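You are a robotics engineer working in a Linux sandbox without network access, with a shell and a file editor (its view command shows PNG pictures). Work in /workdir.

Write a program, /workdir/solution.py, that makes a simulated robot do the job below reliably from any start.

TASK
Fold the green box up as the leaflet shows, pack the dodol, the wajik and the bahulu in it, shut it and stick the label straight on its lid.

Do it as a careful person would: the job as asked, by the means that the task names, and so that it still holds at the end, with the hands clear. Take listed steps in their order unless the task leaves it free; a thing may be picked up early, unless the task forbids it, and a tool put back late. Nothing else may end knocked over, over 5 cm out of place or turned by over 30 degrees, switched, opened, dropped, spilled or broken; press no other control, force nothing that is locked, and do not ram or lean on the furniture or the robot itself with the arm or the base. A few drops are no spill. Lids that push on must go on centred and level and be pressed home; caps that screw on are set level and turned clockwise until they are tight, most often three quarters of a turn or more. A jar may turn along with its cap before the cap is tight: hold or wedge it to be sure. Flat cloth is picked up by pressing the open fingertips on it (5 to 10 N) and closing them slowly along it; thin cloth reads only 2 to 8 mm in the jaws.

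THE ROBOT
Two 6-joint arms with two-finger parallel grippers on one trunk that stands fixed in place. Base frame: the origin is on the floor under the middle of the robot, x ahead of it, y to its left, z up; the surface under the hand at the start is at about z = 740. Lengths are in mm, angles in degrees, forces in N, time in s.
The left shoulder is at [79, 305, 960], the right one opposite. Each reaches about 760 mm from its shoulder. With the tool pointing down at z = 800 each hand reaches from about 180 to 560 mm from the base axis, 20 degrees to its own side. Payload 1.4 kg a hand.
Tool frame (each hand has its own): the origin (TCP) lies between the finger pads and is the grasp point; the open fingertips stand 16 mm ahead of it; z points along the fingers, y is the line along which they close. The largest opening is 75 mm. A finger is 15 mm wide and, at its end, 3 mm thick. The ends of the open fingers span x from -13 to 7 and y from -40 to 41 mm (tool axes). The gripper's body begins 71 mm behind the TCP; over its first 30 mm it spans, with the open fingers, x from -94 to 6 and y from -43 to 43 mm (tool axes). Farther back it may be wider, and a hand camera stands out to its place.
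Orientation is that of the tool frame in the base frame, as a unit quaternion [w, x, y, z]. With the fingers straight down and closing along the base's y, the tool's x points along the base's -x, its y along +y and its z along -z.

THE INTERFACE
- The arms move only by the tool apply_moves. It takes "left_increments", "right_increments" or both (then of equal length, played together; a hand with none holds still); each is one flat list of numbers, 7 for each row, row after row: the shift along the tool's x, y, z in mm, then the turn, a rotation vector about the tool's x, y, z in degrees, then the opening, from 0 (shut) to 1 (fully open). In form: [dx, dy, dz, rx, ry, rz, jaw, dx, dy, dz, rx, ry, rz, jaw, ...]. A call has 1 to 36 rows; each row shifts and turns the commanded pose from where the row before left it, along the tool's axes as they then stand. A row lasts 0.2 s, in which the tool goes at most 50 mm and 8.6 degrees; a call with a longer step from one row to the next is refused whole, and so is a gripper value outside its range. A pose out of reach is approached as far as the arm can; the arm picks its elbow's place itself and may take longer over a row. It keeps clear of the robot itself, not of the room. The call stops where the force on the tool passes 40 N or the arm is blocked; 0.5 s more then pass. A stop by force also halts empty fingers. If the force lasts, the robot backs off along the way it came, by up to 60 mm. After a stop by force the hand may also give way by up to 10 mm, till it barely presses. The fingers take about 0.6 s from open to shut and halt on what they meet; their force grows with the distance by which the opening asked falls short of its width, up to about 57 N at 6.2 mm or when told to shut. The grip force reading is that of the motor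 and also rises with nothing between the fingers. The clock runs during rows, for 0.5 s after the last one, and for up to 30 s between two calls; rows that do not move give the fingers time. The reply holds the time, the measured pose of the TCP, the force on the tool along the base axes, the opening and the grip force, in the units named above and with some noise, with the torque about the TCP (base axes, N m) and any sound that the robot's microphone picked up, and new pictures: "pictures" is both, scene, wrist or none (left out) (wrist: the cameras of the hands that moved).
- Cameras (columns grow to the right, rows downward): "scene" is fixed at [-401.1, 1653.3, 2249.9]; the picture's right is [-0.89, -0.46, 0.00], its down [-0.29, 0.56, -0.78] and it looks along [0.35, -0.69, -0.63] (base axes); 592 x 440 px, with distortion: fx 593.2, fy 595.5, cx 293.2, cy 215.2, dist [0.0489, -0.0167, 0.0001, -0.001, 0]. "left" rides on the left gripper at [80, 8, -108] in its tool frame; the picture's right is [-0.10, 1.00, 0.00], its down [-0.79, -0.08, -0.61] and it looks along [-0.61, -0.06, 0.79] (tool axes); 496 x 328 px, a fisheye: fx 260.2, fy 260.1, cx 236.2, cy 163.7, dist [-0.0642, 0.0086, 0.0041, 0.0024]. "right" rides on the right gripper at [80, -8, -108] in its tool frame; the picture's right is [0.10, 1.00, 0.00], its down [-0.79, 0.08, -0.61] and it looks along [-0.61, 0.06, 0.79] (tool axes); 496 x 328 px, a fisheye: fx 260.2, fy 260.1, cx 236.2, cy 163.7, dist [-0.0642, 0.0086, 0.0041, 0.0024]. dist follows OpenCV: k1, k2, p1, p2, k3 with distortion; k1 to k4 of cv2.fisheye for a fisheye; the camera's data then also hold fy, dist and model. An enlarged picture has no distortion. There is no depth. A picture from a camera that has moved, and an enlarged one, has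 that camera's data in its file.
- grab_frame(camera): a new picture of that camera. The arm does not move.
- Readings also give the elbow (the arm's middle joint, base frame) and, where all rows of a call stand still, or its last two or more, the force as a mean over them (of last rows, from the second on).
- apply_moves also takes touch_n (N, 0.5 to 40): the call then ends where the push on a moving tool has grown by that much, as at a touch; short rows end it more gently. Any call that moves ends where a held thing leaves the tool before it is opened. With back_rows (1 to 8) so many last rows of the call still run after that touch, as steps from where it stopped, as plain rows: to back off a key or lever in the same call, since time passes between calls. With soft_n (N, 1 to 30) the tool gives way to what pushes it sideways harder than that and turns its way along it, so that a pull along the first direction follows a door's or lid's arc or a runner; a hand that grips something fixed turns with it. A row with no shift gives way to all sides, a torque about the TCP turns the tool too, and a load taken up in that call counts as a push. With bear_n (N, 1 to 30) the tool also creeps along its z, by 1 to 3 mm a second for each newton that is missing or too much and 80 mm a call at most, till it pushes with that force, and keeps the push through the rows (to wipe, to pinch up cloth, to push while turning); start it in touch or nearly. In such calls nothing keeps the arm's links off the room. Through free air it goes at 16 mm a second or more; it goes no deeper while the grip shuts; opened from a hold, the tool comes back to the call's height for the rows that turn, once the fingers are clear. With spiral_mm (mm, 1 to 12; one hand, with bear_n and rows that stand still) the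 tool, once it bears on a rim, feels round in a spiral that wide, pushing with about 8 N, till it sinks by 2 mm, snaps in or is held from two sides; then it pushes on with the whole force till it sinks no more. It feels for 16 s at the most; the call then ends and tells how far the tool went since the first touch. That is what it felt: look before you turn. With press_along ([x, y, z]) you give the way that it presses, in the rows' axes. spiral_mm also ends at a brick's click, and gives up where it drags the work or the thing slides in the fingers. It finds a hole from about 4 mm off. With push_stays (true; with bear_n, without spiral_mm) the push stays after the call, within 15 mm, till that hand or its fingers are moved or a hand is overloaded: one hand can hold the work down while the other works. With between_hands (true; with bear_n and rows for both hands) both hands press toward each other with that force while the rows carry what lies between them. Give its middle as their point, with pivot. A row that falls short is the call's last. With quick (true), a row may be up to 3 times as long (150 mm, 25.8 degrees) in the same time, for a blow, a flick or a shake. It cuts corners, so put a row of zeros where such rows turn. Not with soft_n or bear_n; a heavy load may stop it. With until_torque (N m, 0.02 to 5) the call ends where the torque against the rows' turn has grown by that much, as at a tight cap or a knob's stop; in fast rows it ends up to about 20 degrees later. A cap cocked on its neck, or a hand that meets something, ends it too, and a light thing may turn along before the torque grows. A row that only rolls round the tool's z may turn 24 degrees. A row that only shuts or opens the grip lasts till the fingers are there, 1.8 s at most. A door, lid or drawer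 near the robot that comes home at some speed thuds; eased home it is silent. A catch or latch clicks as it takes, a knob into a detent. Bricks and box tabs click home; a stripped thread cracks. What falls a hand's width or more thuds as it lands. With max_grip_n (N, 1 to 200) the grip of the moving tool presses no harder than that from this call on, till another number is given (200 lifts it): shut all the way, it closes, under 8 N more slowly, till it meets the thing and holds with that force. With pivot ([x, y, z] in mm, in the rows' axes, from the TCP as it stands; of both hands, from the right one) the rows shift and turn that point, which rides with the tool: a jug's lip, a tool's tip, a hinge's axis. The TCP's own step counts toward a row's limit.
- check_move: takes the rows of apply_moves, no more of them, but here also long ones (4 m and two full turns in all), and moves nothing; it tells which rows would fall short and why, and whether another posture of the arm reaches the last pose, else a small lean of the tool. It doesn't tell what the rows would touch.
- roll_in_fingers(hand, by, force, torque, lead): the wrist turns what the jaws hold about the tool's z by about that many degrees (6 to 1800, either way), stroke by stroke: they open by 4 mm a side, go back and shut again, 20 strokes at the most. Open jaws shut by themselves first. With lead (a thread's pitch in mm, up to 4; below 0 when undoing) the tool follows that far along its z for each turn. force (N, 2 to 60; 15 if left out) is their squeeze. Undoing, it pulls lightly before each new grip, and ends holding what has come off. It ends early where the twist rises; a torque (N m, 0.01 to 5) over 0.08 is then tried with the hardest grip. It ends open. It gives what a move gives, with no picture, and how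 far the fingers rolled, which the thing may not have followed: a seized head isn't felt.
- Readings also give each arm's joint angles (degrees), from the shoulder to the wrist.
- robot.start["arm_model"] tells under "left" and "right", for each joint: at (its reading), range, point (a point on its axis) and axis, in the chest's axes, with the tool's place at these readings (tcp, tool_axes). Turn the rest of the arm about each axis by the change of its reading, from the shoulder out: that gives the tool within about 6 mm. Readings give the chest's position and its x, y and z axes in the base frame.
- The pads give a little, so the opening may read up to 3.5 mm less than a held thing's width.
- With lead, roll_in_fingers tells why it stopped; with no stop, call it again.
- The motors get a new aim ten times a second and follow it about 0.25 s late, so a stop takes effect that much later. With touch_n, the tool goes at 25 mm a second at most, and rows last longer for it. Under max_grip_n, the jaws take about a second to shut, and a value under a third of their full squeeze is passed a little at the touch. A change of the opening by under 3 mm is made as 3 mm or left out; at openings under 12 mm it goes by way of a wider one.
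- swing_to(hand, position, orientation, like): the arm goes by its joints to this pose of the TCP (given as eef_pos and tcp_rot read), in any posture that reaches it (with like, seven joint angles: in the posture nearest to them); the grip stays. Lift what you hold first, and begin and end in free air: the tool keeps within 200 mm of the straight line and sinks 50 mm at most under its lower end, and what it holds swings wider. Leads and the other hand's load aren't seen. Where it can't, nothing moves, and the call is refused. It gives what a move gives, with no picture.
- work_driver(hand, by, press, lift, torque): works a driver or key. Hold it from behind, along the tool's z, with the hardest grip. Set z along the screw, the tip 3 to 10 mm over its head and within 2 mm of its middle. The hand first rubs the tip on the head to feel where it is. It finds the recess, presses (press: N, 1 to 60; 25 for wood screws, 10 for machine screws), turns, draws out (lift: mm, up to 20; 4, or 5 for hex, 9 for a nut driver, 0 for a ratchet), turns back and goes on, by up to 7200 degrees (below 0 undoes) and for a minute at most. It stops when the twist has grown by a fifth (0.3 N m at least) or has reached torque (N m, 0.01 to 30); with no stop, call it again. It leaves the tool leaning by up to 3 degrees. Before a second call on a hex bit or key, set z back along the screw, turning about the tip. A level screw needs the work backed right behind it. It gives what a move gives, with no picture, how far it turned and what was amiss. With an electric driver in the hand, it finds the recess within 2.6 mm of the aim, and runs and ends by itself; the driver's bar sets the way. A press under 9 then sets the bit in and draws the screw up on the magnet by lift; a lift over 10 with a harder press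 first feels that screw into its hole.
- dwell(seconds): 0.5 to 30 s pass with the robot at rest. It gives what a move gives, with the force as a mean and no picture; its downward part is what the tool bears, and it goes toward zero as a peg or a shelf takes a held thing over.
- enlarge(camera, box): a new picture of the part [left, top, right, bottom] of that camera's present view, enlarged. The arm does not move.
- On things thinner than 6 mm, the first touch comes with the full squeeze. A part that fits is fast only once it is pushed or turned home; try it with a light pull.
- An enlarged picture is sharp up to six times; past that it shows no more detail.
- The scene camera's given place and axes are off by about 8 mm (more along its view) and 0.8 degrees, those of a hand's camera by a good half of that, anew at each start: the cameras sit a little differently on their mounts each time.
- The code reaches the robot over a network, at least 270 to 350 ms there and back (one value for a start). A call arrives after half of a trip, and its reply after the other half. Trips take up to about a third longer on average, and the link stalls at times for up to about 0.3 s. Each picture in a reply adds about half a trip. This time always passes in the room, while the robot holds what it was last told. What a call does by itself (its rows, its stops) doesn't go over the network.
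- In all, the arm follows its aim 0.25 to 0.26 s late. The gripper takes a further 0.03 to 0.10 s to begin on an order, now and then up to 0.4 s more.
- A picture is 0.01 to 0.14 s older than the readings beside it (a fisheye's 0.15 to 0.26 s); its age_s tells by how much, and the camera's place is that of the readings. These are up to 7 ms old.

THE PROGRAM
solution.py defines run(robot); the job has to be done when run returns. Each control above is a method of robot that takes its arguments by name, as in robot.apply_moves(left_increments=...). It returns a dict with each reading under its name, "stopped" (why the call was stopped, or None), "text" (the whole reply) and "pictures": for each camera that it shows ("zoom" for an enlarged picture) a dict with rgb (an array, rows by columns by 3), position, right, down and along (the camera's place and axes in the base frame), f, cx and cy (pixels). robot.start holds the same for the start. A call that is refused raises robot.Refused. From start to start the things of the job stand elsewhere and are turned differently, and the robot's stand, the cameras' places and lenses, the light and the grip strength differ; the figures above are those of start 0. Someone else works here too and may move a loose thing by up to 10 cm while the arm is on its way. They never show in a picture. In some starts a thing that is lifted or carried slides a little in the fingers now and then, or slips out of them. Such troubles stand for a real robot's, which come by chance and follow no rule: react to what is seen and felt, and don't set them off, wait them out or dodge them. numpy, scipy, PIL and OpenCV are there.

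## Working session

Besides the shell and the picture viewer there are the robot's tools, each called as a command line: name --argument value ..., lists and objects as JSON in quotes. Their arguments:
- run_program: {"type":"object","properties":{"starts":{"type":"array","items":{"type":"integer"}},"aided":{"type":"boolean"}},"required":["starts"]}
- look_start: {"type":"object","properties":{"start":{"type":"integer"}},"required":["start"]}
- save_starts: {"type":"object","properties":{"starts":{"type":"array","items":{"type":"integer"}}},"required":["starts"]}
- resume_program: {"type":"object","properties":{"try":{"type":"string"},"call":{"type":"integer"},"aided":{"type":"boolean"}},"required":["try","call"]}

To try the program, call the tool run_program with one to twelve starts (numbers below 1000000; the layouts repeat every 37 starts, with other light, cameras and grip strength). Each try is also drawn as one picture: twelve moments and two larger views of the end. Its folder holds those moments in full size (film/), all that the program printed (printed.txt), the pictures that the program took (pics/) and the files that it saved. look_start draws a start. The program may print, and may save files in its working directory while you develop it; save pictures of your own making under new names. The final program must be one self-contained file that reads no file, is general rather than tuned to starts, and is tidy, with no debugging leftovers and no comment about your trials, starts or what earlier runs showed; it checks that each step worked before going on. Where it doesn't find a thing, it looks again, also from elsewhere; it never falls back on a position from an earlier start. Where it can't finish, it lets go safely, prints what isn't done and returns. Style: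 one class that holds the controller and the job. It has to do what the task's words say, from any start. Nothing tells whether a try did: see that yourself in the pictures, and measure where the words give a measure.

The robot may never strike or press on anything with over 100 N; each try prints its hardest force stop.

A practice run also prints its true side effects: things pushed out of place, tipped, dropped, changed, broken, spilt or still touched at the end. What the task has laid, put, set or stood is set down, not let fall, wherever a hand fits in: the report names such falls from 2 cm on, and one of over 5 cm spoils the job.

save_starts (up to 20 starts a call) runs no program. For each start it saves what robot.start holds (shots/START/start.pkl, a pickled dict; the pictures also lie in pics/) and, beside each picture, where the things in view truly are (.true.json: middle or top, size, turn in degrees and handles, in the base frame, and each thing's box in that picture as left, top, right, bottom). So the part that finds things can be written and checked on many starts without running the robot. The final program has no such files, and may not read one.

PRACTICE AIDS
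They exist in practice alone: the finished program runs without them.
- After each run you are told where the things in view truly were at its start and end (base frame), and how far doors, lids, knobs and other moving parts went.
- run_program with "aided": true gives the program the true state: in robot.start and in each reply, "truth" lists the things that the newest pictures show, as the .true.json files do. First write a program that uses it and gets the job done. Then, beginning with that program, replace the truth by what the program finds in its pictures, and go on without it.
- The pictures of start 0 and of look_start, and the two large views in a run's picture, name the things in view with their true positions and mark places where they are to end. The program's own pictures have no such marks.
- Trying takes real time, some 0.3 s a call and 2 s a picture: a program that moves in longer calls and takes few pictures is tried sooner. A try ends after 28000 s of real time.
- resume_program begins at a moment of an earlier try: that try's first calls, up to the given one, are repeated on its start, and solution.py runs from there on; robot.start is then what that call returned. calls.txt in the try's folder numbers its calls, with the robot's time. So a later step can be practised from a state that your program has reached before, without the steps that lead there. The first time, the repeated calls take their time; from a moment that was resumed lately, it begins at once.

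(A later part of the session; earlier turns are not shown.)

```bash
cd /workdir; cat src/30_plan.py src/60_work.py
```

```text
    # ---------------------------------------------------------------- choosing how to do a step

    def step(self, title, run, costs, touch=(), held=False, **phases):
        """A step in the box frame. Its waypoints hold one pose for each of its variants."""
        last = dict(force=np.zeros(3), at=np.zeros(3), angles={})
        for way in sum(phases.values(), []):
            way.update({k: v for k, v in last.items() if way.get(k) is None})
            last = {k: way[k] for k in ("goal", "jaw", "force", "at", "angles")}
        ways = sum(phases.values(), [])
        ways = ways[:1] + [b for a, b in zip(ways, ways[1:]) if b["goal"] is not a["goal"] or b["jaw"] != a["jaw"]]
        s = SimpleNamespace(title=title, run=run, phases=phases, touch=touch, held=held, holders=None, variety=2 + 4 * held,
                            after={}, disturbs=(), mishaps=(), needs=(), spots=None, hold=HOLD, held_from=0, lag=None,
                            goals=np.stack([way["goal"] for way in ways], 1),
                            slabs=[self.slabs(way["angles"]) for way in ways],
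                            jaws=np.tile([float(way["jaw"]) for way in ways], (len(costs), 1)),
                            forces=np.array([way["force"] for way in ways], float),
                            at=np.stack([np.broadcast_to(way["at"], (len(costs), 3)) for way in ways], 1))
        s.gaps = {h: np.min([self.gap(self.hand_balls(h, s.goals[:, k], s.jaws[:, k]), slabs, touch)
                             for k, slabs in enumerate(s.slabs)], 0) for h in HANDS}
        s.costs = {h: costs - np.minimum(s.gaps[h], 8) for h in HANDS}
        return s

    def holders(self, step):
        """The ways in which fingertips, shut or spread, can press the box to the table while a step is done."""
        if step.holders is None:
            spots = step.spots or [(x, y, 2 * HALF_CARD) for x in (-152, -120, -80, -45, -15, 15, 45, 80, 120, 152) for y in (-36, -16, 0, 16, 36)]
            grips = [(0, tilt, jaw) for tilt in (0, 14, -14, 27, -27) for jaw in (45, 70)] + [(0, 0, 0)]
            grips += [(tilt * sin(way), tilt * cos(way), 0) for tilt in (14, 27, 39) for way in range(0, 360, 45)]
            spot, roll, grip = choices(range(len(spots)), range(0, 360, 30), range(len(grips)))
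            places, tilts, jaws = np.array(spots)[spot], np.array(grips)[grip] * (1, 1, 0), np.array(grips)[grip, 2]
            at = np.c_[-6.3 * np.sign(tilts[:, 1].round()), 2.7 * np.sign(tilts[:, 0].round()), 0 * jaws]
            goals, on_top = placed(spin(Z, roll) @ spin(Y, 180) @ spin(tilts, -1.0), places, at), places[:, 2] > WALL
            span = abs(goals[:, :2, 1]) * jaws[:, None] / 2
            left, right = (86 if any(h + " outer" in slabs for slabs in step.slabs) else 155 for h in HANDS)
            good = ((places[:, :2] - span > (-left, -47)) & (places[:, :2] + span < (right, 47))).all(1)
            gaps = np.where(jaws == 0 if step.spots else good, 99.0, 0)
            slabs = {(name, slab[0].round().tobytes()): slab for s in step.slabs[::2] for name, slab in s.items()}
            for key in list(slabs)[::-1]:
                k = np.flatnonzero(gaps > 2)
                balls = self.hand_balls("left", shift(Z * 12 * on_top[k, None]) @ goals[k], jaws[k])
                gaps[k] = np.minimum(gaps[k], self.gap(balls, {key: slabs[key]}))
            good = gaps > 2
            costs = norm(tilts) / 5 * (1 + 2 * on_top) + 4 * on_top + abs(places[:, 1]) / 14 - np.minimum(gaps, 8)
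            step.holders = SimpleNamespace(
                variety=8, touch=(), lag=None, goals=np.stack([shift(0, 0, 40) @ goals, goals], 1)[good],
                slabs=[step.slabs[0], slabs], jaws=np.c_[jaws, jaws][good], forces=np.array([0 * Z, -step.hold * Z]),
                at=np.stack([at, at], 1)[good], gaps=dict.fromkeys(HANDS, gaps[good]), costs=dict.fromkeys(HANDS, costs[good]))
        return step.holders

    def variants(self, step, h, place, margin, count, bias=None):
        """Some of the variants of a step that a hand can do with the box at a place, the best first."""
        index = np.flatnonzero(step.gaps[h] > 0)
        for keys in ([0], [len(step.forces) // 2, -1], slice(None)):
            if not len(index):
                return []
            q, spare = self.motor_angles(h, place @ step.goals[index][:, keys])
            good = (spare.min(1) > 2 + margin / 2) & (abs(np.diff(q, axis=1)).max((1, 2), initial=0) < 200)
            index, q, spare = index[good], q[good], spare[good].min(1)
        costs = step.costs[h][index] - np.minimum(spare, 10)
        ranks = costs + self.random.uniform(0, step.variety, len(costs))
        if bias is not None:
            ranks += bias[index]
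        order, found = np.argsort(ranks), []
        for part in np.split(order, range(count, len(order), count))[:4]:
            if len(found) >= count / 2 or not len(part):
                break
            push = self.torques(self.arms[h], q[part], step.forces @ place[:3, :3].T, step.at[index[part]])
            body = self.body(h, q[part], step.jaws[index[part]], push)
            room = self.room(body, step.touch).min(1)
            if step.lag:
                room = np.minimum(room, step.lag - self.lag(self.arms[h], q[part], push).max(1))
            arm = carry(inv(place), body[:, :, 1, len(self.hand):])
            for k, slabs in enumerate(step.slabs):
                for frame, low, high in slabs.values():
                    room = np.minimum(room, box_distance(carry(inv(frame), arm[:, k]), low, high).min(1) - 42)
            found += [SimpleNamespace(step=step, hand=h, index=index[v], body=body[i], holder=None,
                                      cost=costs[v] - min(room[i], 15)) for i, v in enumerate(part) if room[i] > margin]
        return sorted(found, key=lambda job: job.cost)

    def arrange(self, step, place, margin=0):
        """The best way to do a step with the box at a place, or None. One of the steps that it needs must be possible too."""
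        jobs = []
        for h in HANDS:
            found = self.variants(step, h, place, margin, 12)[:12]
            if found and step.held:
                spots = self.holders(step).goals[:, 1]
                twists = np.array([abs(np.cross(step.goals[job.index, :, :3, 3] - spots[:, None, :3, 3], drag(step.forces))[..., 2]).max(1)
                                   for job in found])
                twists = np.maximum(twists - 3 * step.holders.jaws[:, 0] + 3 * abs(spots[:, 1, 3]) * (spots[:, 2, 3] < 20), 0)
                twists = twists / 25 + 199 * (twists > TWIST)
                middle = np.mean([job.body[:, 1, len(self.fingers):len(self.hand)] for job in found], (0, 1, 2))
                away = np.minimum(norm(carry(place @ spots, (-30, 0, -130)) - middle), 260)
                holders = [holder for bias in (twists.min(0) - away / 8, -away / 4)
                           for holder in self.variants(step.holders, OTHER[h], place, margin, 24, bias)[:24]]
                if not holders:
                    continue
                bodies = np.array([holder.body[1] for holder in holders])[:, None]
                for job, twist in zip(found, twists):
                    gaps = self.apart(job.body[step.held_from::3], bodies).min(1)
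                    costs = (np.array([holder.cost + twist[holder.index] for holder in holders])
                             - np.minimum(gaps, 15) + 199 * (gaps < margin))
                    job.holder, job.cost = holders[costs.argmin()], job.cost + costs.min()
                found = [job for job in found if job.cost < 110 and self.apart(job.body[step.held_from:, None], job.holder.body[:2]).min() > margin]
            jobs += found
        if jobs and step.needs and not any(self.arrange(later, place, margin + 3) for later in step.needs):
            return None
        return min(jobs, key=lambda job: job.cost, default=None)

    def prospects(self, step, places):
        """For many places of the box, the reach that the arms have to spare for a step at best."""
        best = np.full(len(places), -99.0)
        for h in HANDS:
            index = self.random.permutation(np.flatnonzero(step.gaps[h] > 0))[:30]
            k, v = choices(range(len(places)), index)
            spare, count = np.full(len(k), 99.0), len(step.forces)
            for key in (count * 2 // 3, 0, count // 2, count - 1):
                if len(k):
                    goals = places[k] @ step.goals[v, key]
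                    trunk = box_distance(carry(goals, self.hand[-8:, :3]), *PLATE).min(-1) - 45
                    spare = np.min([spare, self.motor_angles(h, goals)[1], trunk], 0)
                    k, v, spare = k[spare > 4], v[spare > 4], spare[spare > 4]
            np.maximum.at(best, k, spare)
        return np.minimum(best, np.max([self.prospects(later, places) for later in step.needs], 0)) if step.needs else best

    # ---------------------------------------------------------------- doing a step

    def approach(self, job):
        job.place, job.slip, job.holding = self.box, np.eye(4), False
        self.reach(job.hand, self.box @ job.step.goals[job.index, 0], job.step.jaws[job.index, 0], job.body)

    def begin(self, job):
        """Brings a hand to its step, with a last look at the box from where it is done."""
        h, planned, angles = job.hand, self.box, dict(self.angles)
        self.approach(job)
        view = self.shoot(h)
        fit = self.look(h, view=view)
        job.place = self.eye(view) @ inv(fit.eye) if fit else self.box
        if (norm(carry(job.place, self.edges.points) - carry(planned, self.edges.points)).max() > 25
                or any(abs(self.angles[name] - angles[name]) > 10 for name in job.step.after)):
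            raise Snag("the box is not as it was")
        self.touched = True

    def hold(self, job):
        """Presses the box to the table with the other hand, which may pinch a panel for that."""
        holder = job.holder
        holder.above, goal = self.box @ holder.step.goals[holder.index, :2]
        self.travel(holder.hand, holder.above, holder.step.jaws[holder.index, 0])
        ways = ([goal, to(rows=2), to(jaw=0, rows=4)] if holder.step.touch else
                [shift(0, 0, 7) @ goal, to(goal, force=-3 * Z, at=holder.step.at[holder.index, 1], rows=2)])
        self.move({holder.hand: ways + [to(force=-job.step.hold * Z, rows=2)]}, 15, max_grip_n=200)
        job.holding = True

    def play(self, job, phase, **options):
        """Does one phase of a step, or some waypoints. The holder pushes back, and a pinching hand keeps the box from turning about it."""
        ways = [dict(way, goal=job.place @ way["goal"][job.index] @ job.slip, force=job.place[:3, :3] @ way["force"],
                     at=np.broadcast_to(way["at"], (len(way["goal"]), 3))[job.index])
                for way in (job.step.phases[phase] if isinstance(phase, str) else phase)]
        plans = {job.hand: ways}
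        if job.holding:
            spot = self.arms[job.holder.hand].goal[:3, 3]
            for way in ways if "pinch" in job.step.phases else ():
                way["twist"] = 0.75 * np.cross(spot - way["goal"][:3, 3], way["force"])[2]
            plans[job.holder.hand] = [to(force=-job.step.hold * Z - drag(row[1][:3]) / 2)
                                      for row in self.expand(job.hand, ways, 14)]
        self.move(plans, 14, **options)

    def bend(self, job):
        """Plays the phases that bend creases, holding where told, and lets go."""
        for phase, seconds in job.step.holds.items():
            self.play(job, phase)
            if seconds:
                self.settle(job.hand, within=2.5)
                self.wait(seconds)
        self.play(job, "leave")
        self.end(job)

    def end(self, job):
        if job.holding:
            holder = job.holder
            self.move({holder.hand: [to(force=0 * Z, rows=2), to(jaw=holder.step.jaws[holder.index, 0], rows=2), holder.above]}, 20)

    def recover(self, snag):
        """Lets go after a step that went wrong and draws both hands back."""
        print("trying again:", snag)
        for h in HANDS:
            with suppress(Snag):
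                if not self.arms[h].load:
                    self.move({h: to(force=0 * Z, jaw=max(self.width(h), 30), rows=3)}, max_grip_n=200)
                    self.resync(h)
        for h in sorted(HANDS, key=lambda h: -self.arms[h].goal[2, 3]):
            a, other = self.arms[h], self.stance(OTHER[h])
            if a.load or (self.gap(self.stance(h)[1], self.box_slabs()) > 25 and a.goal[2, 3] > TABLE + 50):
                continue
            aside = unit((a.goal - self.arms[OTHER[h]].goal)[:3, 3] * (1, 1, 0))
            ways = np.array([a.goal @ shift(0, 0, -50), shift(0, 0, 45) @ a.goal @ shift(0, 0, -30), shift(0, 0, 60) @ a.goal,
                             shift(aside * 25 + Z * 55) @ a.goal])
            q, spare = self.motor_angles(h, ways)
            body = self.body(h, q, a.jaw)
            spare = np.min([spare, self.apart(body, other), self.room(body), 0 * spare], 0)
            with suppress(Snag):
                self.move({h: ways[spare.argmax()]}, 12)
        self.touched = True

    # ---------------------------------------------------------------- moving the box

    def box_room(self, places):
        """What the box has to spare from each thing about it and from the table's edge, at these places."""
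        poses = np.array(list(self.folded().values()))[self.edges.panel]
        points = (poses[:, :3, :3] @ self.edges.points[..., None])[..., 0] + poses[:, :3, 3]
        points = points[np.unique((points / 24).round(), axis=0, return_index=True)[1]]
        points = points[norm(np.maximum(abs(points[:, :2] - (0, 40)) - (70, 60), 0)) > 0].astype(np.float32)
        gaps = [box_distance(carry((inv(frame) @ places).astype(np.float32), points), *np.float32([low, high])).min(-1) - 12
                for frame, low, high in (*self.obstacles.values(), (np.eye(4), *PLATE))]
        floor = carry(places, np.c_[self.panels["floor"].outline, np.zeros(4)])
        weight = carry(places, points.mean(0))[..., 0]
        return np.stack([*gaps, floor[..., 0].min(-1) - self.table_edge - 5, weight - self.table_edge - 80], -1)

    def slide_map(self):
        """A grid of places for the box, how far it has to slide to each, and each one's predecessor on the way."""
        middle = np.array([0, 50 * cos(min(self.angles["back"], 90)), 0])
        x, y, yaw = *carry(self.box, middle)[:2], heading(self.box)
        axes = (x + 20 * np.arange(-((x - 200) // 20), 1 + max(540 - x, 0) // 20),
                y + 20 * np.arange(-(max(y + 180, 0) // 20), 1 + max(180 - y, 0) // 20), yaw + 8.0 * np.arange(-16, 17))
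        grid = np.stack(choices(*axes), -1)
        places, start = planar(*grid.T) @ shift(-middle), norm(grid - (x, y, yaw)).argmin()
        room = np.vstack([self.box_room(part) for part in np.array_split(places, 12)])
        free = np.flatnonzero((room >= np.minimum(room[start] - 2, 0)).all(1))
        room = room[free].min(1)
        i, j = cKDTree(grid[free] / (20, 20, 8)).query_pairs(1.8, output_type="ndarray").T
        lengths = norm((grid[free[i]] - grid[free[j]]) * (1, 1, 2)) * (1 + np.clip(12 - room[i], 0, 30) / 12)
        far, before = dijkstra(coo_matrix((lengths, (i, j)), (len(free),) * 2), False, np.searchsorted(free, start), True)
        return places[free], far + 3 * np.clip(15 - room, 0, 30), before

    def slide_job(self, grips, way):
        """The best of some grips with which a hand can take the box along a way, or along most of it."""
        jobs = []
        for job in grips:
            h = job.hand
            q, spare = self.motor_angles(h, way @ job.step.goals[job.index, -2:, None])
            body = self.body(h, q[0], 40)
            jumps = abs(np.diff(q[0], axis=0, prepend=q[0, :1])).max(1)
            ends = np.cumprod((spare[0] > 3) & (jumps < 100) & (self.room(body) > 0)) * (spare[1] > 2)
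            count = np.flatnonzero(ends).max(initial=0) + 1
            if count > 1:
                jobs.append(SimpleNamespace(**{**vars(job), "body": np.concatenate([job.body, body[:count]]), "way": way[:count]}))
                if count == len(way):
                    break
        return max(jobs, key=lambda job: len(job.way), default=None)

    def shift_for(self, steps):
        """A job that slides the box to where some of these steps can be done, or toward such a place."""
        grips = sorted((job for step in self.handles() for h in HANDS for job in self.variants(step, h, self.box, 0, 30)),
                       key=lambda job: job.cost)
        if not grips:
            return None
        places, far, before = self.slide_map()
        some = np.flatnonzero(np.isfinite(far) & (before >= 0))
        some = some[np.argsort(self.random.exponential(1, len(some)) * (far[some] + 100) ** 2)[:260]]
        if not len(some):
            return None
        spare = np.array([self.prospects(step, places[some]) for step in steps])
        aims = np.array([next(iter(step.after), step.title) for step in steps])
        worth = sum(np.where(spare[aims == aim].max(0) > 4, 120 + 4 * np.minimum(spare[aims == aim].max(0), 20), 0) for aim in set(aims))
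        jobs, tries = [], 0
        for k in np.argsort(far[some] - worth):
            hopeful = [step for step, margin in zip(steps, spare[:, k]) if margin > 4]
            tries += len(hopeful)
            if any(self.arrange(step, places[some[k]], 5) for step in hopeful):
                path = [some[k]]
                while before[path[0]] >= 0:
                    path.insert(0, before[path[0]])
                job = self.slide_job(grips, places[path])
                if job and len(job.way) == len(path):
                    return job
                jobs += [(len(path) - 1.3 * len(job.way), job)] if job else []
            if len(jobs) > 5 or tries > 150:
                break
        return min(jobs, key=lambda pair: pair[0])[1] if jobs else None

    def slide(self, job):
        self.begin(job)
        self.pinch(job)
        grip = job.step.phases["pinch"][-1]["goal"][job.index] @ job.slip
        self.move({job.hand: [to(place @ grip, force=-1.5 * Z) for place in job.way[1:]] + [to(rows=2)]}, 16)
        job.place = job.way[-1]
        self.box_places.append(np.r_[job.place[:2, 3], heading(job.place)])
        self.adjust()
        self.play(job, "leave")

    # ---------------------------------------------------------------- the job

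    def get_bearings(self):
        """Learns the errors of both arms from the flat blank, and finds the table's edge and the things."""
        views = [self.prepare(h, self.robot.start["pictures"][h]) for h in HANDS]
        for view in views:
            self.fit_mount(view)
            self.look(view.hand, view)
        for h in HANDS:
            self.park(OTHER[h])
            views += self.calibrate(h, 9)
            colours = np.vstack([view.rgb[::6, ::6].reshape(-1, 3) for view in views if view.hand == h])
            self.arms[h].white = np.median(colours[colours.min(1) > np.percentile(colours.min(1), 60)], 0)
        self.table_edge = self.find_table_edge(views)
        self.note_leaflet()
        for view in views:
            self.notice(view)
            if view.hand == "right" and "label" not in self.things:
                self.note_label(view)
        self.seek_label()
        for name in SWEETS:
            if name not in self.things:
                self.seek(name)
        self.note_leaflet()

    def note_leaflet(self):
        """Keeps the arms from the back of the table, where the leaflet stands, except where things are known to lie."""
        back = max(self.table_edge + 460, carry(self.box, self.edges.points)[:, 0].max())
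        ys = [place[1, 3] for _, place in self.things.values() if place[0, 3] > back - 110]
        left, right = min([y - 85 for y in ys if y > 0] + [600]), max([y + 85 for y in ys if y < 0] + [-600])
        self.obstacles["leaflet"] = (planar(back, 0, 0) @ pose(spin(Y, 20)), np.array([0, right, 0]), np.array([200, left, 300]))

    def persist(self, lack, one_try, tries):
        """Repeats a stage until it finds that it is done."""
        for _ in range(tries):
            try:
                if one_try():
                    return
            except Snag as snag:
                self.recover(snag)
                self.inspect("left", {})
        raise Snag(lack)

    def work(self):
        try:
            self.get_bearings()
            self.persist("the box is not folded", self.fold_tray, 75)
            for name in SWEETS:
                self.persist(f"the {name} is not packed", lambda: self.pack(name), 12)
            self.persist("the lid is not shut", self.shut_lid, 20)
            self.persist("the label is not on the lid", self.stick_label, 5)
            self.persist("the lid has not stayed shut", self.shut_lid, 3)
            print("done")
        except Snag as snag:
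            print("not done:", snag)
        for h in HANDS:
            with suppress(Snag):
                self.arms[h].load = 0
                self.travel(h, shift(0, 0, 60) @ self.arms[h].goal, OPEN)
                self.park(h)
```

```bash
cd /workdir; cat src/40_fold.py
```

```text
    # ---------------------------------------------------------------- folding

    @staticmethod
    def set_by(rest, angle, seconds=0):
        """Where a crease rests after it has been held at an angle."""
        slack = YIELD * np.exp(-seconds / CREEP)
        return min(rest, SET_SHARE * (angle + slack)) if angle < -slack else max(rest, SET_SHARE * (angle - slack))

    def moment(self, name, angle, rest=None):
        """The moment (N mm) that holds a crease at an angle."""
        return CREASE * self.panels[name].length * (angle - self.set_by(self.angles[name] if rest is None else rest, angle))

    def flap_angle(self, name):
        return self.angles[name] + (self.angles[name.replace("inner", "top")] if "inner" in name else 0)

    @staticmethod
    def flap_at(name, angle):
        """The crease angles that turn a flap. An inner wall turns about two creases."""
        top = angle ** 3 / 180 ** 2 / 2
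        return {name: angle - top, name.replace("inner", "top"): top} if "inner" in name else {name: angle}

    def ears(self, name):
        return [child for child, panel in self.panels.items() if panel.parent == name and "ear" in child]

    def kin(self, name):
        """The panels that fingers may touch when they take a flap."""
        return [name, self.panels[name].parent, *(ear for ear in self.ears(name) if self.angles[ear] < 20)]

    def lever_step(self, name, top):
        """One finger presses on a flat flap's crease, the other takes its edge, and the hand tips it up."""
        panel, (length, spots) = self.panels[name], FLAPS[name]
        spot, flip, lean = choices(spots, (1, -1), (0, 8, -8))
        crease, x = panel.hinge + panel.axis * spot[:, None] + Z * HALF_CARD, panel.axis * flip[:, None]
        turns = aimed(-Z * cos(lean[:, None]) + x * sin(lean[:, None]), x)
        outward = np.sign(turns[:, :, 1] @ panel.way)
        rest = max(self.flap_angle(name), 0)
        depth = length * sin(rest)

        def on(angle, along, up=0, jaw=None, share=1.0, **more):
            heel = along * (np.exp(1j * np.radians(angle)) if along > 0 else 1)
            span = length * np.exp(1j * np.radians(angle)) - heel
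            jaw = jaw or np.sqrt(abs(span) ** 2 - depth ** 2)
            tilt = np.degrees(np.angle(span) - np.arcsin(depth / abs(span))) - 3
            at = np.c_[-6.3 * np.sign(lean), -outward * jaw / 2, 0 * lean]
            goal = placed(spin(panel.axis, tilt) @ turns, crease + panel.way * heel.real + Z * (heel.imag + up), at)
            return to(goal, jaw=jaw, at=at * (1, share, 1), angles={name: angle}, **more)

        start, share = length * cos(rest) + 6.5 - OPEN, self.random.uniform(0.5, 0.75)
        lift = [on(rest + top * t, min(start + 2.5, -3) * (1 - t)) for t in np.linspace(0, 1, 7)[1:]]
        step = self.step(
            "lever " + name, self.lever, abs(lean) / 1.5, self.kin(name),
            above=[on(rest, start, 50, OPEN)], near=[on(rest, start, 9, OPEN)],
            press=[on(rest, start, 0, OPEN, 0.2, force=-3 * Z, rows=2), to(rows=2),
                   on(rest, start, 0, OPEN, share, force=-LEVER_PRESS * Z, rows=2), on(rest, start + 2.5, share=share, rows=4)],
            lift=lift, leave=[on(rest + top, -6, 0, OPEN, force=0 * Z, rows=2), on(rest + top / 2, -8, 8, OPEN), on(rest + 8, start, 60, OPEN)])
        step.phases["lift"] = [dict(way, jaw=0) for way in [dict(step.phases["press"][-1], rows=2), *lift]]
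        step.seconds = 8
        step.after, step.disturbs = {name: self.set_by(rest, rest + top, step.seconds)}, self.ears(name)
        return step

    def lever(self, job):
        self.begin(job)
        self.play(job, "near")
        self.settle(job.hand)
        self.play(job, "press", max_grip_n=200)
        self.play(job, "lift", max_grip_n=self.random.uniform(9, 12.5))
        self.wait(job.step.seconds)
        self.play(job, "leave", max_grip_n=200)

    def pinch_ways(self, name, spots, leans, angle=90.0, depth=30.0, held=False):
        """Waypoints that close a hand on a raised flap and stand it at an angle; the grip on it; the costs."""
        panel, rest = self.panels[name], self.flap_angle(name)
        length = FLAPS[name][0]
        spot, flip, lean = choices(spots, (1, -1), leans)
        x = panel.axis * flip[:, None]
        turns = aimed(-panel.way * cos(lean[:, None]) + x * sin(lean[:, None]), x)
        outward = -np.sign(turns[:, 2, 1])
        frame = self.folded(self.flap_at(name, angle))[name]

        def at_edge(a, deep, jaw, clear=0, **more):
            edge = carry(self.folded(self.flap_at(name, a))[name], panel.hinge + panel.way * length + panel.axis * spot[:, None])
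            at = np.c_[-6.3 * np.sign(lean), outward * (jaw / 2 - clear), 0 * lean]
            goal = placed(frame[:3, :3] @ turns, edge - frame[:3, :3] @ panel.way * deep, at)
            low = 2 - goal[:, 2, 3] + abs(goal[:, 2, 1]) * jaw / 2 + abs(goal[:, 2, 0]) * 6.3
            return to(goal @ shift(np.outer(np.maximum(low, 0) / goal[:, 2, 2].clip(max=-0.3), Z)), jaw=jaw,
                      angles=self.flap_at(name, a), **more)

        if rest < angle - 22:
            depth = min(depth, length * sin(rest))
            stages = np.linspace(rest, angle, 2 + int((angle - rest) / 11))
            spans = depth / np.tan(np.radians(stages + 90 - angle))
            wide = min(spans[0] + 28, OPEN)
            ways = [at_edge(rest, deep, wide, 12) for deep in (-22, depth)]
            ways += [at_edge(a, depth, np.clip(span + 4, 14, wide - 8), -1.5, force=-PINCH_PRESS * Z, rows=2) for a, span in zip(stages, spans)]
        else:
            slant = depth * np.tan(np.radians(min(rest - angle, 55)))
            ways = [at_edge(rest, deep, 36 + abs(slant), 18 + max(slant, 0)) for deep in (-22, depth)]
        ways += [to(rows=2), at_edge(angle, depth, 0, rows=3), to(force=-PINCH_PRESS * Z * (not held), rows=2)]
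        return ways, inv(frame) @ ways[-2]["goal"], abs(lean) / 5 + abs(angle - 90) / 8

    def pinch(self, job):
        h, thick = job.hand, 5 + 8 * ("outer" in job.step.title)
        self.play(job, "pinch", max_grip_n=200)
        for _ in range(2):
            if self.width(h) > thick:
                self.await_jaws(h)
            if self.width(h) > thick:
                self.move({h: to(jaw=self.width(h) + 8, rows=3)})
                self.settle(h, times=1)
                self.move({h: to(jaw=0, rows=5)})
        if not 0.8 < self.width(h) < thick + 3:
            raise Snag("the flap is not in the fingers")
        planned = self.arms[job.hand].goal
        off = self.where(job.hand)[:3, 3] - planned[:3, 3]
        job.place, job.slip = shift(off * (1, 1, 0)) @ job.place, shift(planned[2, :3] * off[2])

    def letting_go(self, name, grip, angles):
        frame = self.folded(angles)[name]
        along = frame[:3, :3] @ self.panels[name].way
        return [to(frame @ grip, jaw=0, angles=angles, force=0 * Z), to(jaw=34, rows=2), to(shift(along * 55) @ frame @ grip)]

    def fold_step(self, name, peak, seconds, angle):
        """A hand pinches a raised flap and bends it over, against the table."""
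        ways, grip, costs = self.pinch_ways(name, FLAPS[name][1], (0, 15, -15, 30, -30, 42, -42), angle)
        rest = self.set_by(self.flap_angle(name), peak - 15 * ("inner" in name), seconds)

        def at(a):
            angles = self.flap_at(name, a)
            frame = self.folded(angles)[name]
            moment = self.moment(name, angles[name]) * (a > rest)
            hinge = carry(inv(grip), self.panels[name].hinge + self.panels[name].axis * (grip[:, :3, 3] @ self.panels[name].axis)[:, None, None])
            lever = (inv(frame @ grip)[:, :3, :3] @ self.panels[name].way) * -moment / PINCH_PRESS
            return to(frame @ grip, jaw=0, angles=angles, force=-PINCH_PRESS * Z, at=hinge[:, 0] + lever)

        loose = max(min(angle, rest + 35), rest)
        step = self.step(
            f"fold {name} from {angle} to {peak}", self.fold, costs, self.kin(name), above=ways[:1], pinch=ways[1:],
            over=[at(a) for a in np.linspace(angle, peak, 2 + int((peak - angle) / 14))[1:]],
            back=[at(a) for a in np.linspace(peak, loose, 2 + int((peak - loose) / 20))[1:]],
            leave=self.letting_go(name, grip, self.flap_at(name, loose)))
        step.seconds, step.after = seconds, self.flap_at(name, rest)
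        step.disturbs = self.ears(name)
        return step

    def fold(self, job):
        self.begin(job)
        self.pinch(job)
        self.play(job, "over")
        if job.step.seconds:
            self.settle(job.hand, times=1, within=4)
            self.wait(job.step.seconds)
        self.play(job, "back")
        self.play(job, "leave")

    def handles(self):
        """Grips on the standing flaps, by which the box can be slid."""
        steps, flat = [], self.angles["back"] < 70
        for name, cost in (("front", 0), *((h + " inner", 12 * flat) for h in HANDS), ("tuck", 24)):
            rest = self.flap_angle(name)
            if rest < 13 or self.folded()[self.panels[name].line[-2 - ("inner" in name)]][2, 2] < cos(12):
                continue
            extras = {56: 0, 64: 0, 76: 20, 88: 30} if rest < 30 or cost else {90: 0, 70: 0} if rest < 70 else {90: 0}
            for angle, extra in extras.items():
                ways, grip, costs = self.pinch_ways(name, FLAPS[name][1], (0, 17, -17, 32, -32), angle)
                steps.append(self.step("slide by " + name, self.slide, costs + cost + extra + 14 * (rest < 30), self.kin(name),
                                       above=ways[:1], pinch=ways[1:], leave=self.letting_go(name, grip, self.flap_at(name, angle))))
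                steps[-1].after = self.flap_at(name, self.set_by(rest, angle, 6))
        return steps + [self.wall_handle(side) for side in HANDS if self.flap_angle(side + " inner") > 170]

    def wall_handle(self, side, press=PINCH_PRESS):
        y, flip, lean = choices((0, -14, -28), (1, -1), (0, 17, -17, 32, -32))
        x = Y * flip[:, None]
        goals = pose(aimed(-Z * cos(lean[:, None]) + x * sin(lean[:, None]), x), np.c_[0 * y - 95 * SIDE[side], y, 0 * y + 42])
        return self.step(f"slide by {side} outer", self.slide, abs(lean) / 5 + abs(y) / 12, self.side_wall(side),
                         above=[to(shift(0, 0, 48) @ goals, jaw=36)],
                         pinch=[to(goals, force=-press * Z * (press > PINCH_PRESS)), to(rows=2), to(jaw=0, rows=3), to(force=-press * Z, rows=2)],
                         leave=[to(force=0 * Z), to(jaw=34, rows=2), to(shift(0, 0, 55) @ goals)])

    def steadied(self, step, side):
        """Has the other hand hold the box by the far side wall during a step, if that wall stands."""
        if self.flap_angle(OTHER[side] + " inner") > 165:
            step.holders, step.hold = self.wall_handle(OTHER[side], PINCH_HOLD), PINCH_HOLD
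        return step

    def side_wall(self, side):
        return [name for name in self.panels if side in name and "wing" not in name]

    def against(self, name, angles, turns, points):
        """Poses in which shut fingers lie against the outer face of a panel, and how far they had to give way."""
        panel, frame = self.panels[name], self.folded(angles)[name]
        goals = pose(turns, carry(frame, points))
        balls, radii = carry(inv(frame) @ goals, self.fingers[:, :3]), self.fingers[:, 3]
        inside = (balls[..., :2] @ panel.normals.T < panel.limits + radii[:, None]).all(-1)
        depth = np.where(inside, balls[..., 2] + radii, 0).max(-1)
        goals = shift(-frame[:3, 2] * depth[:, None]) @ goals
        goals[:, 2, 3] = np.maximum(goals[:, 2, 3], 8)
        return goals, depth

    def push_step(self, name, peak, seconds):
        """Shut fingers push a standing flap over, while the other hand holds the box."""
        panel, rest = self.panels[name], self.angles[name]
        if "ear" in name:
            radius, spots = 40, (82 * np.sign(panel.outline[0, 1]) * panel.axis[1],)
        else:
            radius, spots = FLAPS[name][0] - 16, FLAPS[name][1]
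        turns, tilts = uprights((14, 28, 40, 50))
        k, spot, follow = choices(range(len(turns)), spots, (0, 0.4, 0.8) if "ear" in name else (0,))
        axis = self.folded()[name][:3, :3] @ panel.axis
        points = (panel.hinge + panel.way * radius + panel.axis * spot[:, None]) * (1, 1, 0)
        after = self.set_by(rest, peak, seconds)
        depths = []

        def at(a, clear=0, up=0, share=None):
            angles = {name: a, "back": self.angles["back"] + 6 * cos(a) * (panel.parent == "back" and share is None and not clear)}
            goals, depth = self.against(name, angles, spin(axis, follow * (a - peak)) @ turns[k], points)
            normal = self.folded(angles)[name][:3, 2]
            depths.append(depth)
            force = self.moment(name, a) if share is None else self.moment(name, peak) * share
            return to(shift(-unit(normal * (1, 1, 0.01)) * clear) @ goals @ shift(0, 0, -up), jaw=0, angles=angles, force=normal * force / radius)

        start, angles = [at(rest, 18, 55), at(rest, 14)], np.linspace(rest, peak, 10)
        over = [at(a) for a in angles]
        step = self.step(
            "push " + name, self.push, tilts[k] / 5 + np.max(depths, 0) / 3, (name,), True, above=start[:1],
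            over=start[1:] + over,
            leave=[at(after + (peak - after) * t, share=t) for t in (0.66, 0.33, 0)] + [at(after - 4, 8, share=0), at(after - 4, 8, 65, 0)])
        step.holds, step.after = dict(over=seconds), {name: after}
        step.disturbs = [panel.parent, name.split()[0] + " wing"] if "ear" in name else ()
        return step

    def back_step(self, meet):
        """Shut fingers push the back wall over from behind. Until they meet it at an angle, the hand brushes the lid along."""
        panel, rest, peak = self.panels["back"], self.angles["back"], 146
        turns, tilts = uprights((14, 26, 38))
        k, spot = choices(range(len(turns)), (0, 32, -32, 60, -60, 80, -80))
        points = panel.hinge * Y + 48 * Y + X * spot[:, None]
        after, meet = self.set_by(rest, peak, WALL_TIME), max(meet, rest)

        def at(a, share):
            angles = {"back": a, "lid": self.angles["lid"] + max(a - 115, 0) / 6}
            force = self.folded(angles)["back"][:3, 2] * self.moment("back", peak) * share / 30
            return to(self.against("back", angles, turns[k], points)[0], jaw=0, angles=angles, force=force)

        first = at(meet, 0)["goal"]
        balls, radii = self.hand_balls("left", first, 0), self.radii[:len(self.hand)]
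        behind = np.minimum(balls[..., 2] / np.tan(np.radians(rest)), 168 * cos(rest) + 58 * max(cos(rest + self.angles["tuck"]), 0))
        clear = shift(np.outer((FLOOR_Y + behind + (radii + 14) / sin(rest) - balls[..., 1]).max(1), Y)) @ first
        above = to(shift(0, 45 * cos(rest), 45) @ clear, jaw=0, force=0 * Z)
        step = self.step(
            "push back", self.push, tilts[k] / 8 + abs(spot) / 30, ("back", "lid"), True, above=[above],
            over=[to(clear)] + [at(a, (a - 55) / (peak - 55)) for a in np.linspace(meet, peak, 5)],
            leave=[at(a, (a - after) / (peak - after)) for a in np.linspace(peak, meet, 3)[1:]]
            + [to(clear, force=0 * Z, angles={}), dict(above, angles={})])
        step.holds, step.after, step.disturbs = dict(over=WALL_TIME), {"back": after}, ["lid", *self.ears("back")]
        step.hold = 18.0
        return step

    def push(self, job):
        self.begin(job)
        self.hold(job)
        self.bend(job)

    def linked(self, name, grip, angles, rests, press=0.0):
        """A waypoint for a hand that holds a panel and bends the parallel creases that lead to it."""
        frames, axis = self.folded(angles), self.panels[name].axis
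        rests.update({k: self.set_by(rest, angles[k]) for k, rest in rests.items()})
        hinges = np.array([carry(frames[k], self.panels[k].hinge) for k in rests])
        moments = np.array([self.moment(k, angles[k], rest) for k, rest in rests.items()])
        levers, goal = np.cross(axis, hinges[-1] - hinges), frames[name] @ grip
        force = np.linalg.solve(levers.T @ levers + 150 * np.eye(3), levers.T @ (moments - moments[-1]) - 150 * press * Z)
        point = hinges[-1] + np.cross(force, axis) * moments[-1] / max(force @ force, 4) + axis * (goal[:, :3, 3] @ axis)[:, None]
        return to(goal, jaw=0, angles=angles, force=force, at=carry(inv(goal), point[:, None])[:, 0])

    def lift_step(self, slope, peak, last):
        """A hand takes the tuck and draws lid and back wall up by it, like one taut strut."""
        back, lid = self.angles["back"], self.angles["lid"]
        slope = max(slope, back + lid + self.angles["tuck"] - 10)
        ways, grip, costs = self.pinch_ways("tuck", (0, 28, -28, 52, -52), (0, 14, -14, 28, -28, 40, -40), slope - back - lid, 34, True)

        def at(a, pull):
            angles = {"back": a, "lid": lid + (a - back) / 11 * (pull > 1)}
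            angles["tuck"] = np.interp(a, (back, back + 45, peak), (slope, slope + 14, last)) - a - angles["lid"]
            frame = self.folded(angles)["lid"][:3, :3]
            force = frame @ (0, pull * min(a / 60, 1), self.moment("back", a) / 200 * (pull > 1) + 0.2)
            return to(self.folded(angles)["tuck"] @ grip, jaw=0, angles=angles, force=force)

        rest = self.set_by(back, peak)
        leave = [at(a, 1) for a in np.linspace(peak, rest + 8, 4)[1:]]
        step = self.step("lift the lid", self.bend_by_pinch, costs, ("tuck",), True, above=ways[:1], pinch=ways[1:],
                         over=[at(a, 2.5) for a in np.linspace(back, peak, 10)[1:]],
                         leave=leave + self.letting_go("tuck", grip, leave[-1]["angles"]))
        step.holds, step.after, step.disturbs = dict(over=0), {"back": rest - 12}, ["lid", "tuck", *self.ears("back")]
        return step

    def bend_by_pinch(self, job):
        self.begin(job)
        self.hold(job)
        self.pinch(job)
        self.bend(job)

    def raise_step(self, side, slope):
        """A hand pinches an inner wall and stands its outer wall up."""
        name, outer = side + " inner", side + " outer"
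        ways, grip, costs = self.pinch_ways(name, (0, 22, -22), (0, 15, -15, 28, -28, 40, -40))
        fold = self.flap_angle(name)

        def at(a, top):
            return {outer: a, **self.flap_at(name, top - a)}

        rests = {k: self.angles[k] for k in (outer, name)}
        over = [self.linked(name, grip, at(92 * t, 90 + (slope - 90) * t), rests, PINCH_PRESS) for t in np.linspace(0, 1, 8)[1:]]
        rest = self.set_by(0, 92, 4)
        step = self.step(
            "raise " + side, self.bend_by_pinch, costs + (120 - slope) / 3, (name,), True, above=ways[:1], pinch=ways[1:],
            over=over, leave=self.letting_go(name, grip, at(rest + 4, min(rest + fold, slope))))
        step.holds, step.after = dict(over=4), {outer: rest}
        return self.steadied(step, side)

    def roll_step(self, side, lag=None):
        """One finger rolls the inner wall in and the other backs the outer wall. The hand leans along
        the wall so far that its palm then bears on the wall's top and presses the tabs home."""
        name, outer = side + " inner", side + " outer"
        panel, fold, start = self.panels[name], self.flap_angle(name), self.angles[outer]
        lean, tilt = choices((44, 48, 52), (25, 15) if fold < 85 else (32, 26))
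        turns = aimed(-Z * cos(lean[:, None]) + Y * sin(lean[:, None]), -Y)
        spot = Y * (RIDGE_SPOT - turns @ PALM * Y)

        def at(a, bent, radius, jaw, share, push=0, clear=0, up=0, finger=name, **more):
            angles = {outer: a, **self.flap_at(name, bent)}
            frame = self.folded(angles)[finger]
            point = carry(frame, self.panels[finger].hinge * X + panel.way * radius + spot)
            tip = np.array([6.3, SIDE[side] * (jaw / 2 if finger == outer else -jaw / 2 - 2.7 * (a + bent < 170)), 0])
            goal = placed(spin(panel.axis, -tilt * share) @ turns, point + panel.way * clear + Z * up, tip)
            return to(goal, jaw=jaw, angles=angles, at=tip, force=frame[:3, 2] * push, **more)

        def palm(up, jaw, down=0, **more):
            goal = placed(turns, panel.way * 95 + RIDGE_SPOT * Y + Z * (WALL + 5 + up), PALM)
            return to(goal, jaw=jaw, angles={outer: 90, **self.flap_at(name, 180), "front": 90}, at=PALM,
                      force=0.3 * Y * max(down - 10, 0) - Z * down, **more)

        if fold < 85:
            above = at(start, fold, 31, 66, 1, clear=14, up=45)
            over = [at(start, fold, 31, 66, 1, clear=14), at((start + 84) / 2, fold + 6, 32, 66, 1, 0.6),
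                    at(85, max(fold + 12, 58), 35, 66, 1, 1), at(89, max(fold + 16, 74), 39, 66, 1, 1.5), at(90, 92, 43, 62, 1, 1.5)]
        else:
            above = at(start, fold, 49, OPEN, 1, clear=22, up=45, finger=outer)
            over = [at(a, fold, 49, OPEN, 1, push, clear, finger=outer) for a, push, clear in ((start, 0, 22), (start, 1, 0), (72, 1, 0), (88, 1, 0))]
        down = [at(90, bent, radius, jaw, share, push, rows=3)
                for bent, radius, jaw, share, push in ((106, 46, 54, 1, 1.5), (120, 50, 50, 0.5, 2), (135, 54, 45, 0.2, 3), (144, 57, 41, 0, 4))
                if bent > min(fold, 110)]
        step = self.step(
            "roll " + side, self.roll, (lean - 44) / 2 + (tilt.max() - tilt) / 3, self.side_wall(side), True,
            above=[above], over=over, down=down + [to(rows=2)],
            squeeze=[at(90, 154, 54, 31, 0, 3, rows=2), at(90, 165, 50, 20, 0, 3, rows=2), palm(5, 0, 2, rows=5)],
            press=[palm(2, LOOSE, 2, rows=4), palm(0, LOOSE, 8, rows=2), palm(0, LOOSE, RIDGE_PRESS, rows=4)],
            leave=[palm(0, LOOSE, rows=4), palm(4, 30, rows=2), palm(80, 30)])
        step.palm, step.lag, step.disturbs = palm, lag, ["front", "back", side + " front ear", side + " back ear"]
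        step.home = {outer: 90, side + " top": 81, name: 99, **dict.fromkeys(step.disturbs, 88)}
        step.after, *step.mishaps = ({outer: a, side + " top": top, name: bent}
                                     for a, top, bent in ((51, 35, 72), (51, 10, 68), (85, 45, 87), (90, 81, 99)))
        return self.steadied(step, side)

    def roll(self, job):
        h, palm = job.hand, job.step.palm
        self.begin(job)
        self.hold(job)
        for phase in ("over", "down", "squeeze"):
            self.play(job, phase, max_grip_n=200)
        self.clicks = 0
        for _ in range(6):
            if self.width(h) > 9.5:
                wider = max(self.width(h) + 7, 18)
                self.play(job, [palm(0, wider, 3, rows=3), palm(0, wider, 11, rows=3), palm(0, 0, 8, rows=6)])
        if 7 < self.width(h) < 14:
            self.press_tabs(job)
        if self.clicks:
            self.angles.update(job.step.home)
            job.step.after = job.step.mishaps = {}
        self.play(job, "leave")
        self.end(job)

    def press_tabs(self, job):
        """Presses the wall's top down till the tabs stand on the floor and its crease has set. The fingers then close just
        so far that the tabs are over their slots, since a squeeze would bind them, and the palm presses till they click."""
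        h, palm = job.hand, job.step.palm

        def press(jaw, *waits):
            for seconds in waits:
                force, lag = (RIDGE_PRESS, LONGEST_LAG) if seconds else (SHOVE, SHOVE_LAG)
                if not self.clicks:
                    with suppress(Snag):
                        self.play(job, [palm(0, jaw, force, lag=lag, rows=1 + 2 * (seconds > 0))], quick=not seconds)
                if seconds and not self.clicks:
                    self.wait(seconds)

        for attempt in range(9):
            jaw, light = SNUG + (0, -0.3, 0.3)[attempt % 3], (13, 9, 16)[attempt % 3]
            self.play(job, [palm(0, LOOSE, 6, rows=5)])
            press(LOOSE, *((10, 0, 6, 0, 6) if attempt % 4 == 0 else (3,)))
            self.clicks or self.play(job, [palm(0, LOOSE, light, rows=4), palm(0, jaw, light, rows=10)])
            if self.reply[h + "_gripper_force"] < 12 and self.width(h) < SNUG + 0.8:
                press(jaw, 6, 0, 5, 0, 3)
            if self.clicks:
                return

    def flap_steps(self, name, enough, peak=0, seconds=0):
        """The steps, each with its rank, that bring a flap nearer to standing."""
        angle = self.flap_angle(name)
        if angle > enough:
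            return []
        if angle < 13:
            return [(rank, self.lever_step, name, top) for rank, top in ((2, 48), (4, 38), (12, 28))]
        if angle < 38:
            return [(rank, self.fold_step, name, top, seconds * (top == peak), start)
                    for rank, start, top in ((0, 56, peak), (0.5, 56, 95), (2, 66, peak), (2.5, 66, 100), (9, 84, 95))]
        return [(0, self.fold_step, name, peak, seconds, start) for start in (90, 72)] + [(1, self.push_step, name, peak, seconds)]

    def side_steps(self, side):
        """The steps, each with its rank, that bring a side wall on once its ears are in."""
        if self.angles[side + " outer"] > 40:
            return [(0, self.roll_step, side, LONGEST_LAG + 8), (10, self.roll_step, side)] * int(self.flap_angle(side + " inner") < 170)
        return self.flap_steps(side + " inner", 35, 112) or [(0, self.raise_step, side, slope) for slope in (120, 100)]

    def folding_steps(self):
        """The steps that can come next, each with its rank. There are none once the tray stands."""
        a, steps = self.angles, []
        flat = [side for side in HANDS if a[side + " outer"] < 20]
        if a["back"] < 13:
            steps = [step for name in ("left inner", "right inner", "tuck") for step in self.flap_steps(name, 13)]
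            steps += self.flap_steps("front", 78, 142, WALL_TIME)
        if len(flat) == 2:
            if not steps and a["back"] < 32:
                steps = [(0, self.lift_step, 56, 120, 116), (1, self.lift_step, 56, 113, 104), (3, self.lift_step, 64, 113, 104)]
            if not steps and a["back"] < 74 and max(a[ear] for ear in self.ears("back")) < 25:
                steps = [(0, self.back_step, 104), (3, self.back_step, 117)]
            if not steps and max(a[ear] for ear in self.ears("front")) < 25:
                steps = self.flap_steps("front", 76, 142, WALL_TIME)
        ears = [[f"{side} {end} ear" for end in ("back", "front") if a[f"{side} {end} ear"] < 57] for side in flat]
        steps = steps or [(rank, self.push_step, names[0], peak, 10) for names in ears if names for rank, peak in ((0, 126), (1, 112))]
        begun = [side for side in HANDS if 35 < self.flap_angle(side + " inner") < 170 and side not in flat]
        steps = steps or [step for side in begun or HANDS for step in self.side_steps(side)]
        return [(rank, make(*args)) for rank, make, *args in steps]

    def advance(self, steps, move=False):
        """Does the best of some steps that can be done. Where there is no good one, or if told to, it moves the box."""
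        ranked = sorted(((rank + 3 * self.failures.get(step.title, 0), step) for rank, step in steps), key=lambda s: s[0])

        def first(steps):
            return next(filter(None, (self.arrange(step, self.box) for step in steps if not move)), None)

        safe = self.box_room(self.box[None])[0, -2:].min() > -20
        job = (safe and first(step for rank, step in ranked if rank < 10) or self.shift_for([step for rank, step in steps if rank < 10])
               or first(step for rank, step in ranked))
        if not job:
            raise Snag("no step can be done with the box where it is")
        before = dict(self.angles)
        try:
            job.step.run(job)
        except Snag as snag:
            self.recover(snag)
        self.inspect(job.hand, job.step.after, job.step.disturbs, job.step.mishaps)
        if hasattr(job, "way"):
            self.failures = {}
        elif all(abs(self.angles[name] - before[name]) < 3 for name in job.step.after):
            self.failures[job.step.title] = self.failures.get(job.step.title, 0) + 1

    def fold_tray(self):
        steps = self.folding_steps()
        if steps:
            self.advance(steps)
        return not steps
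```

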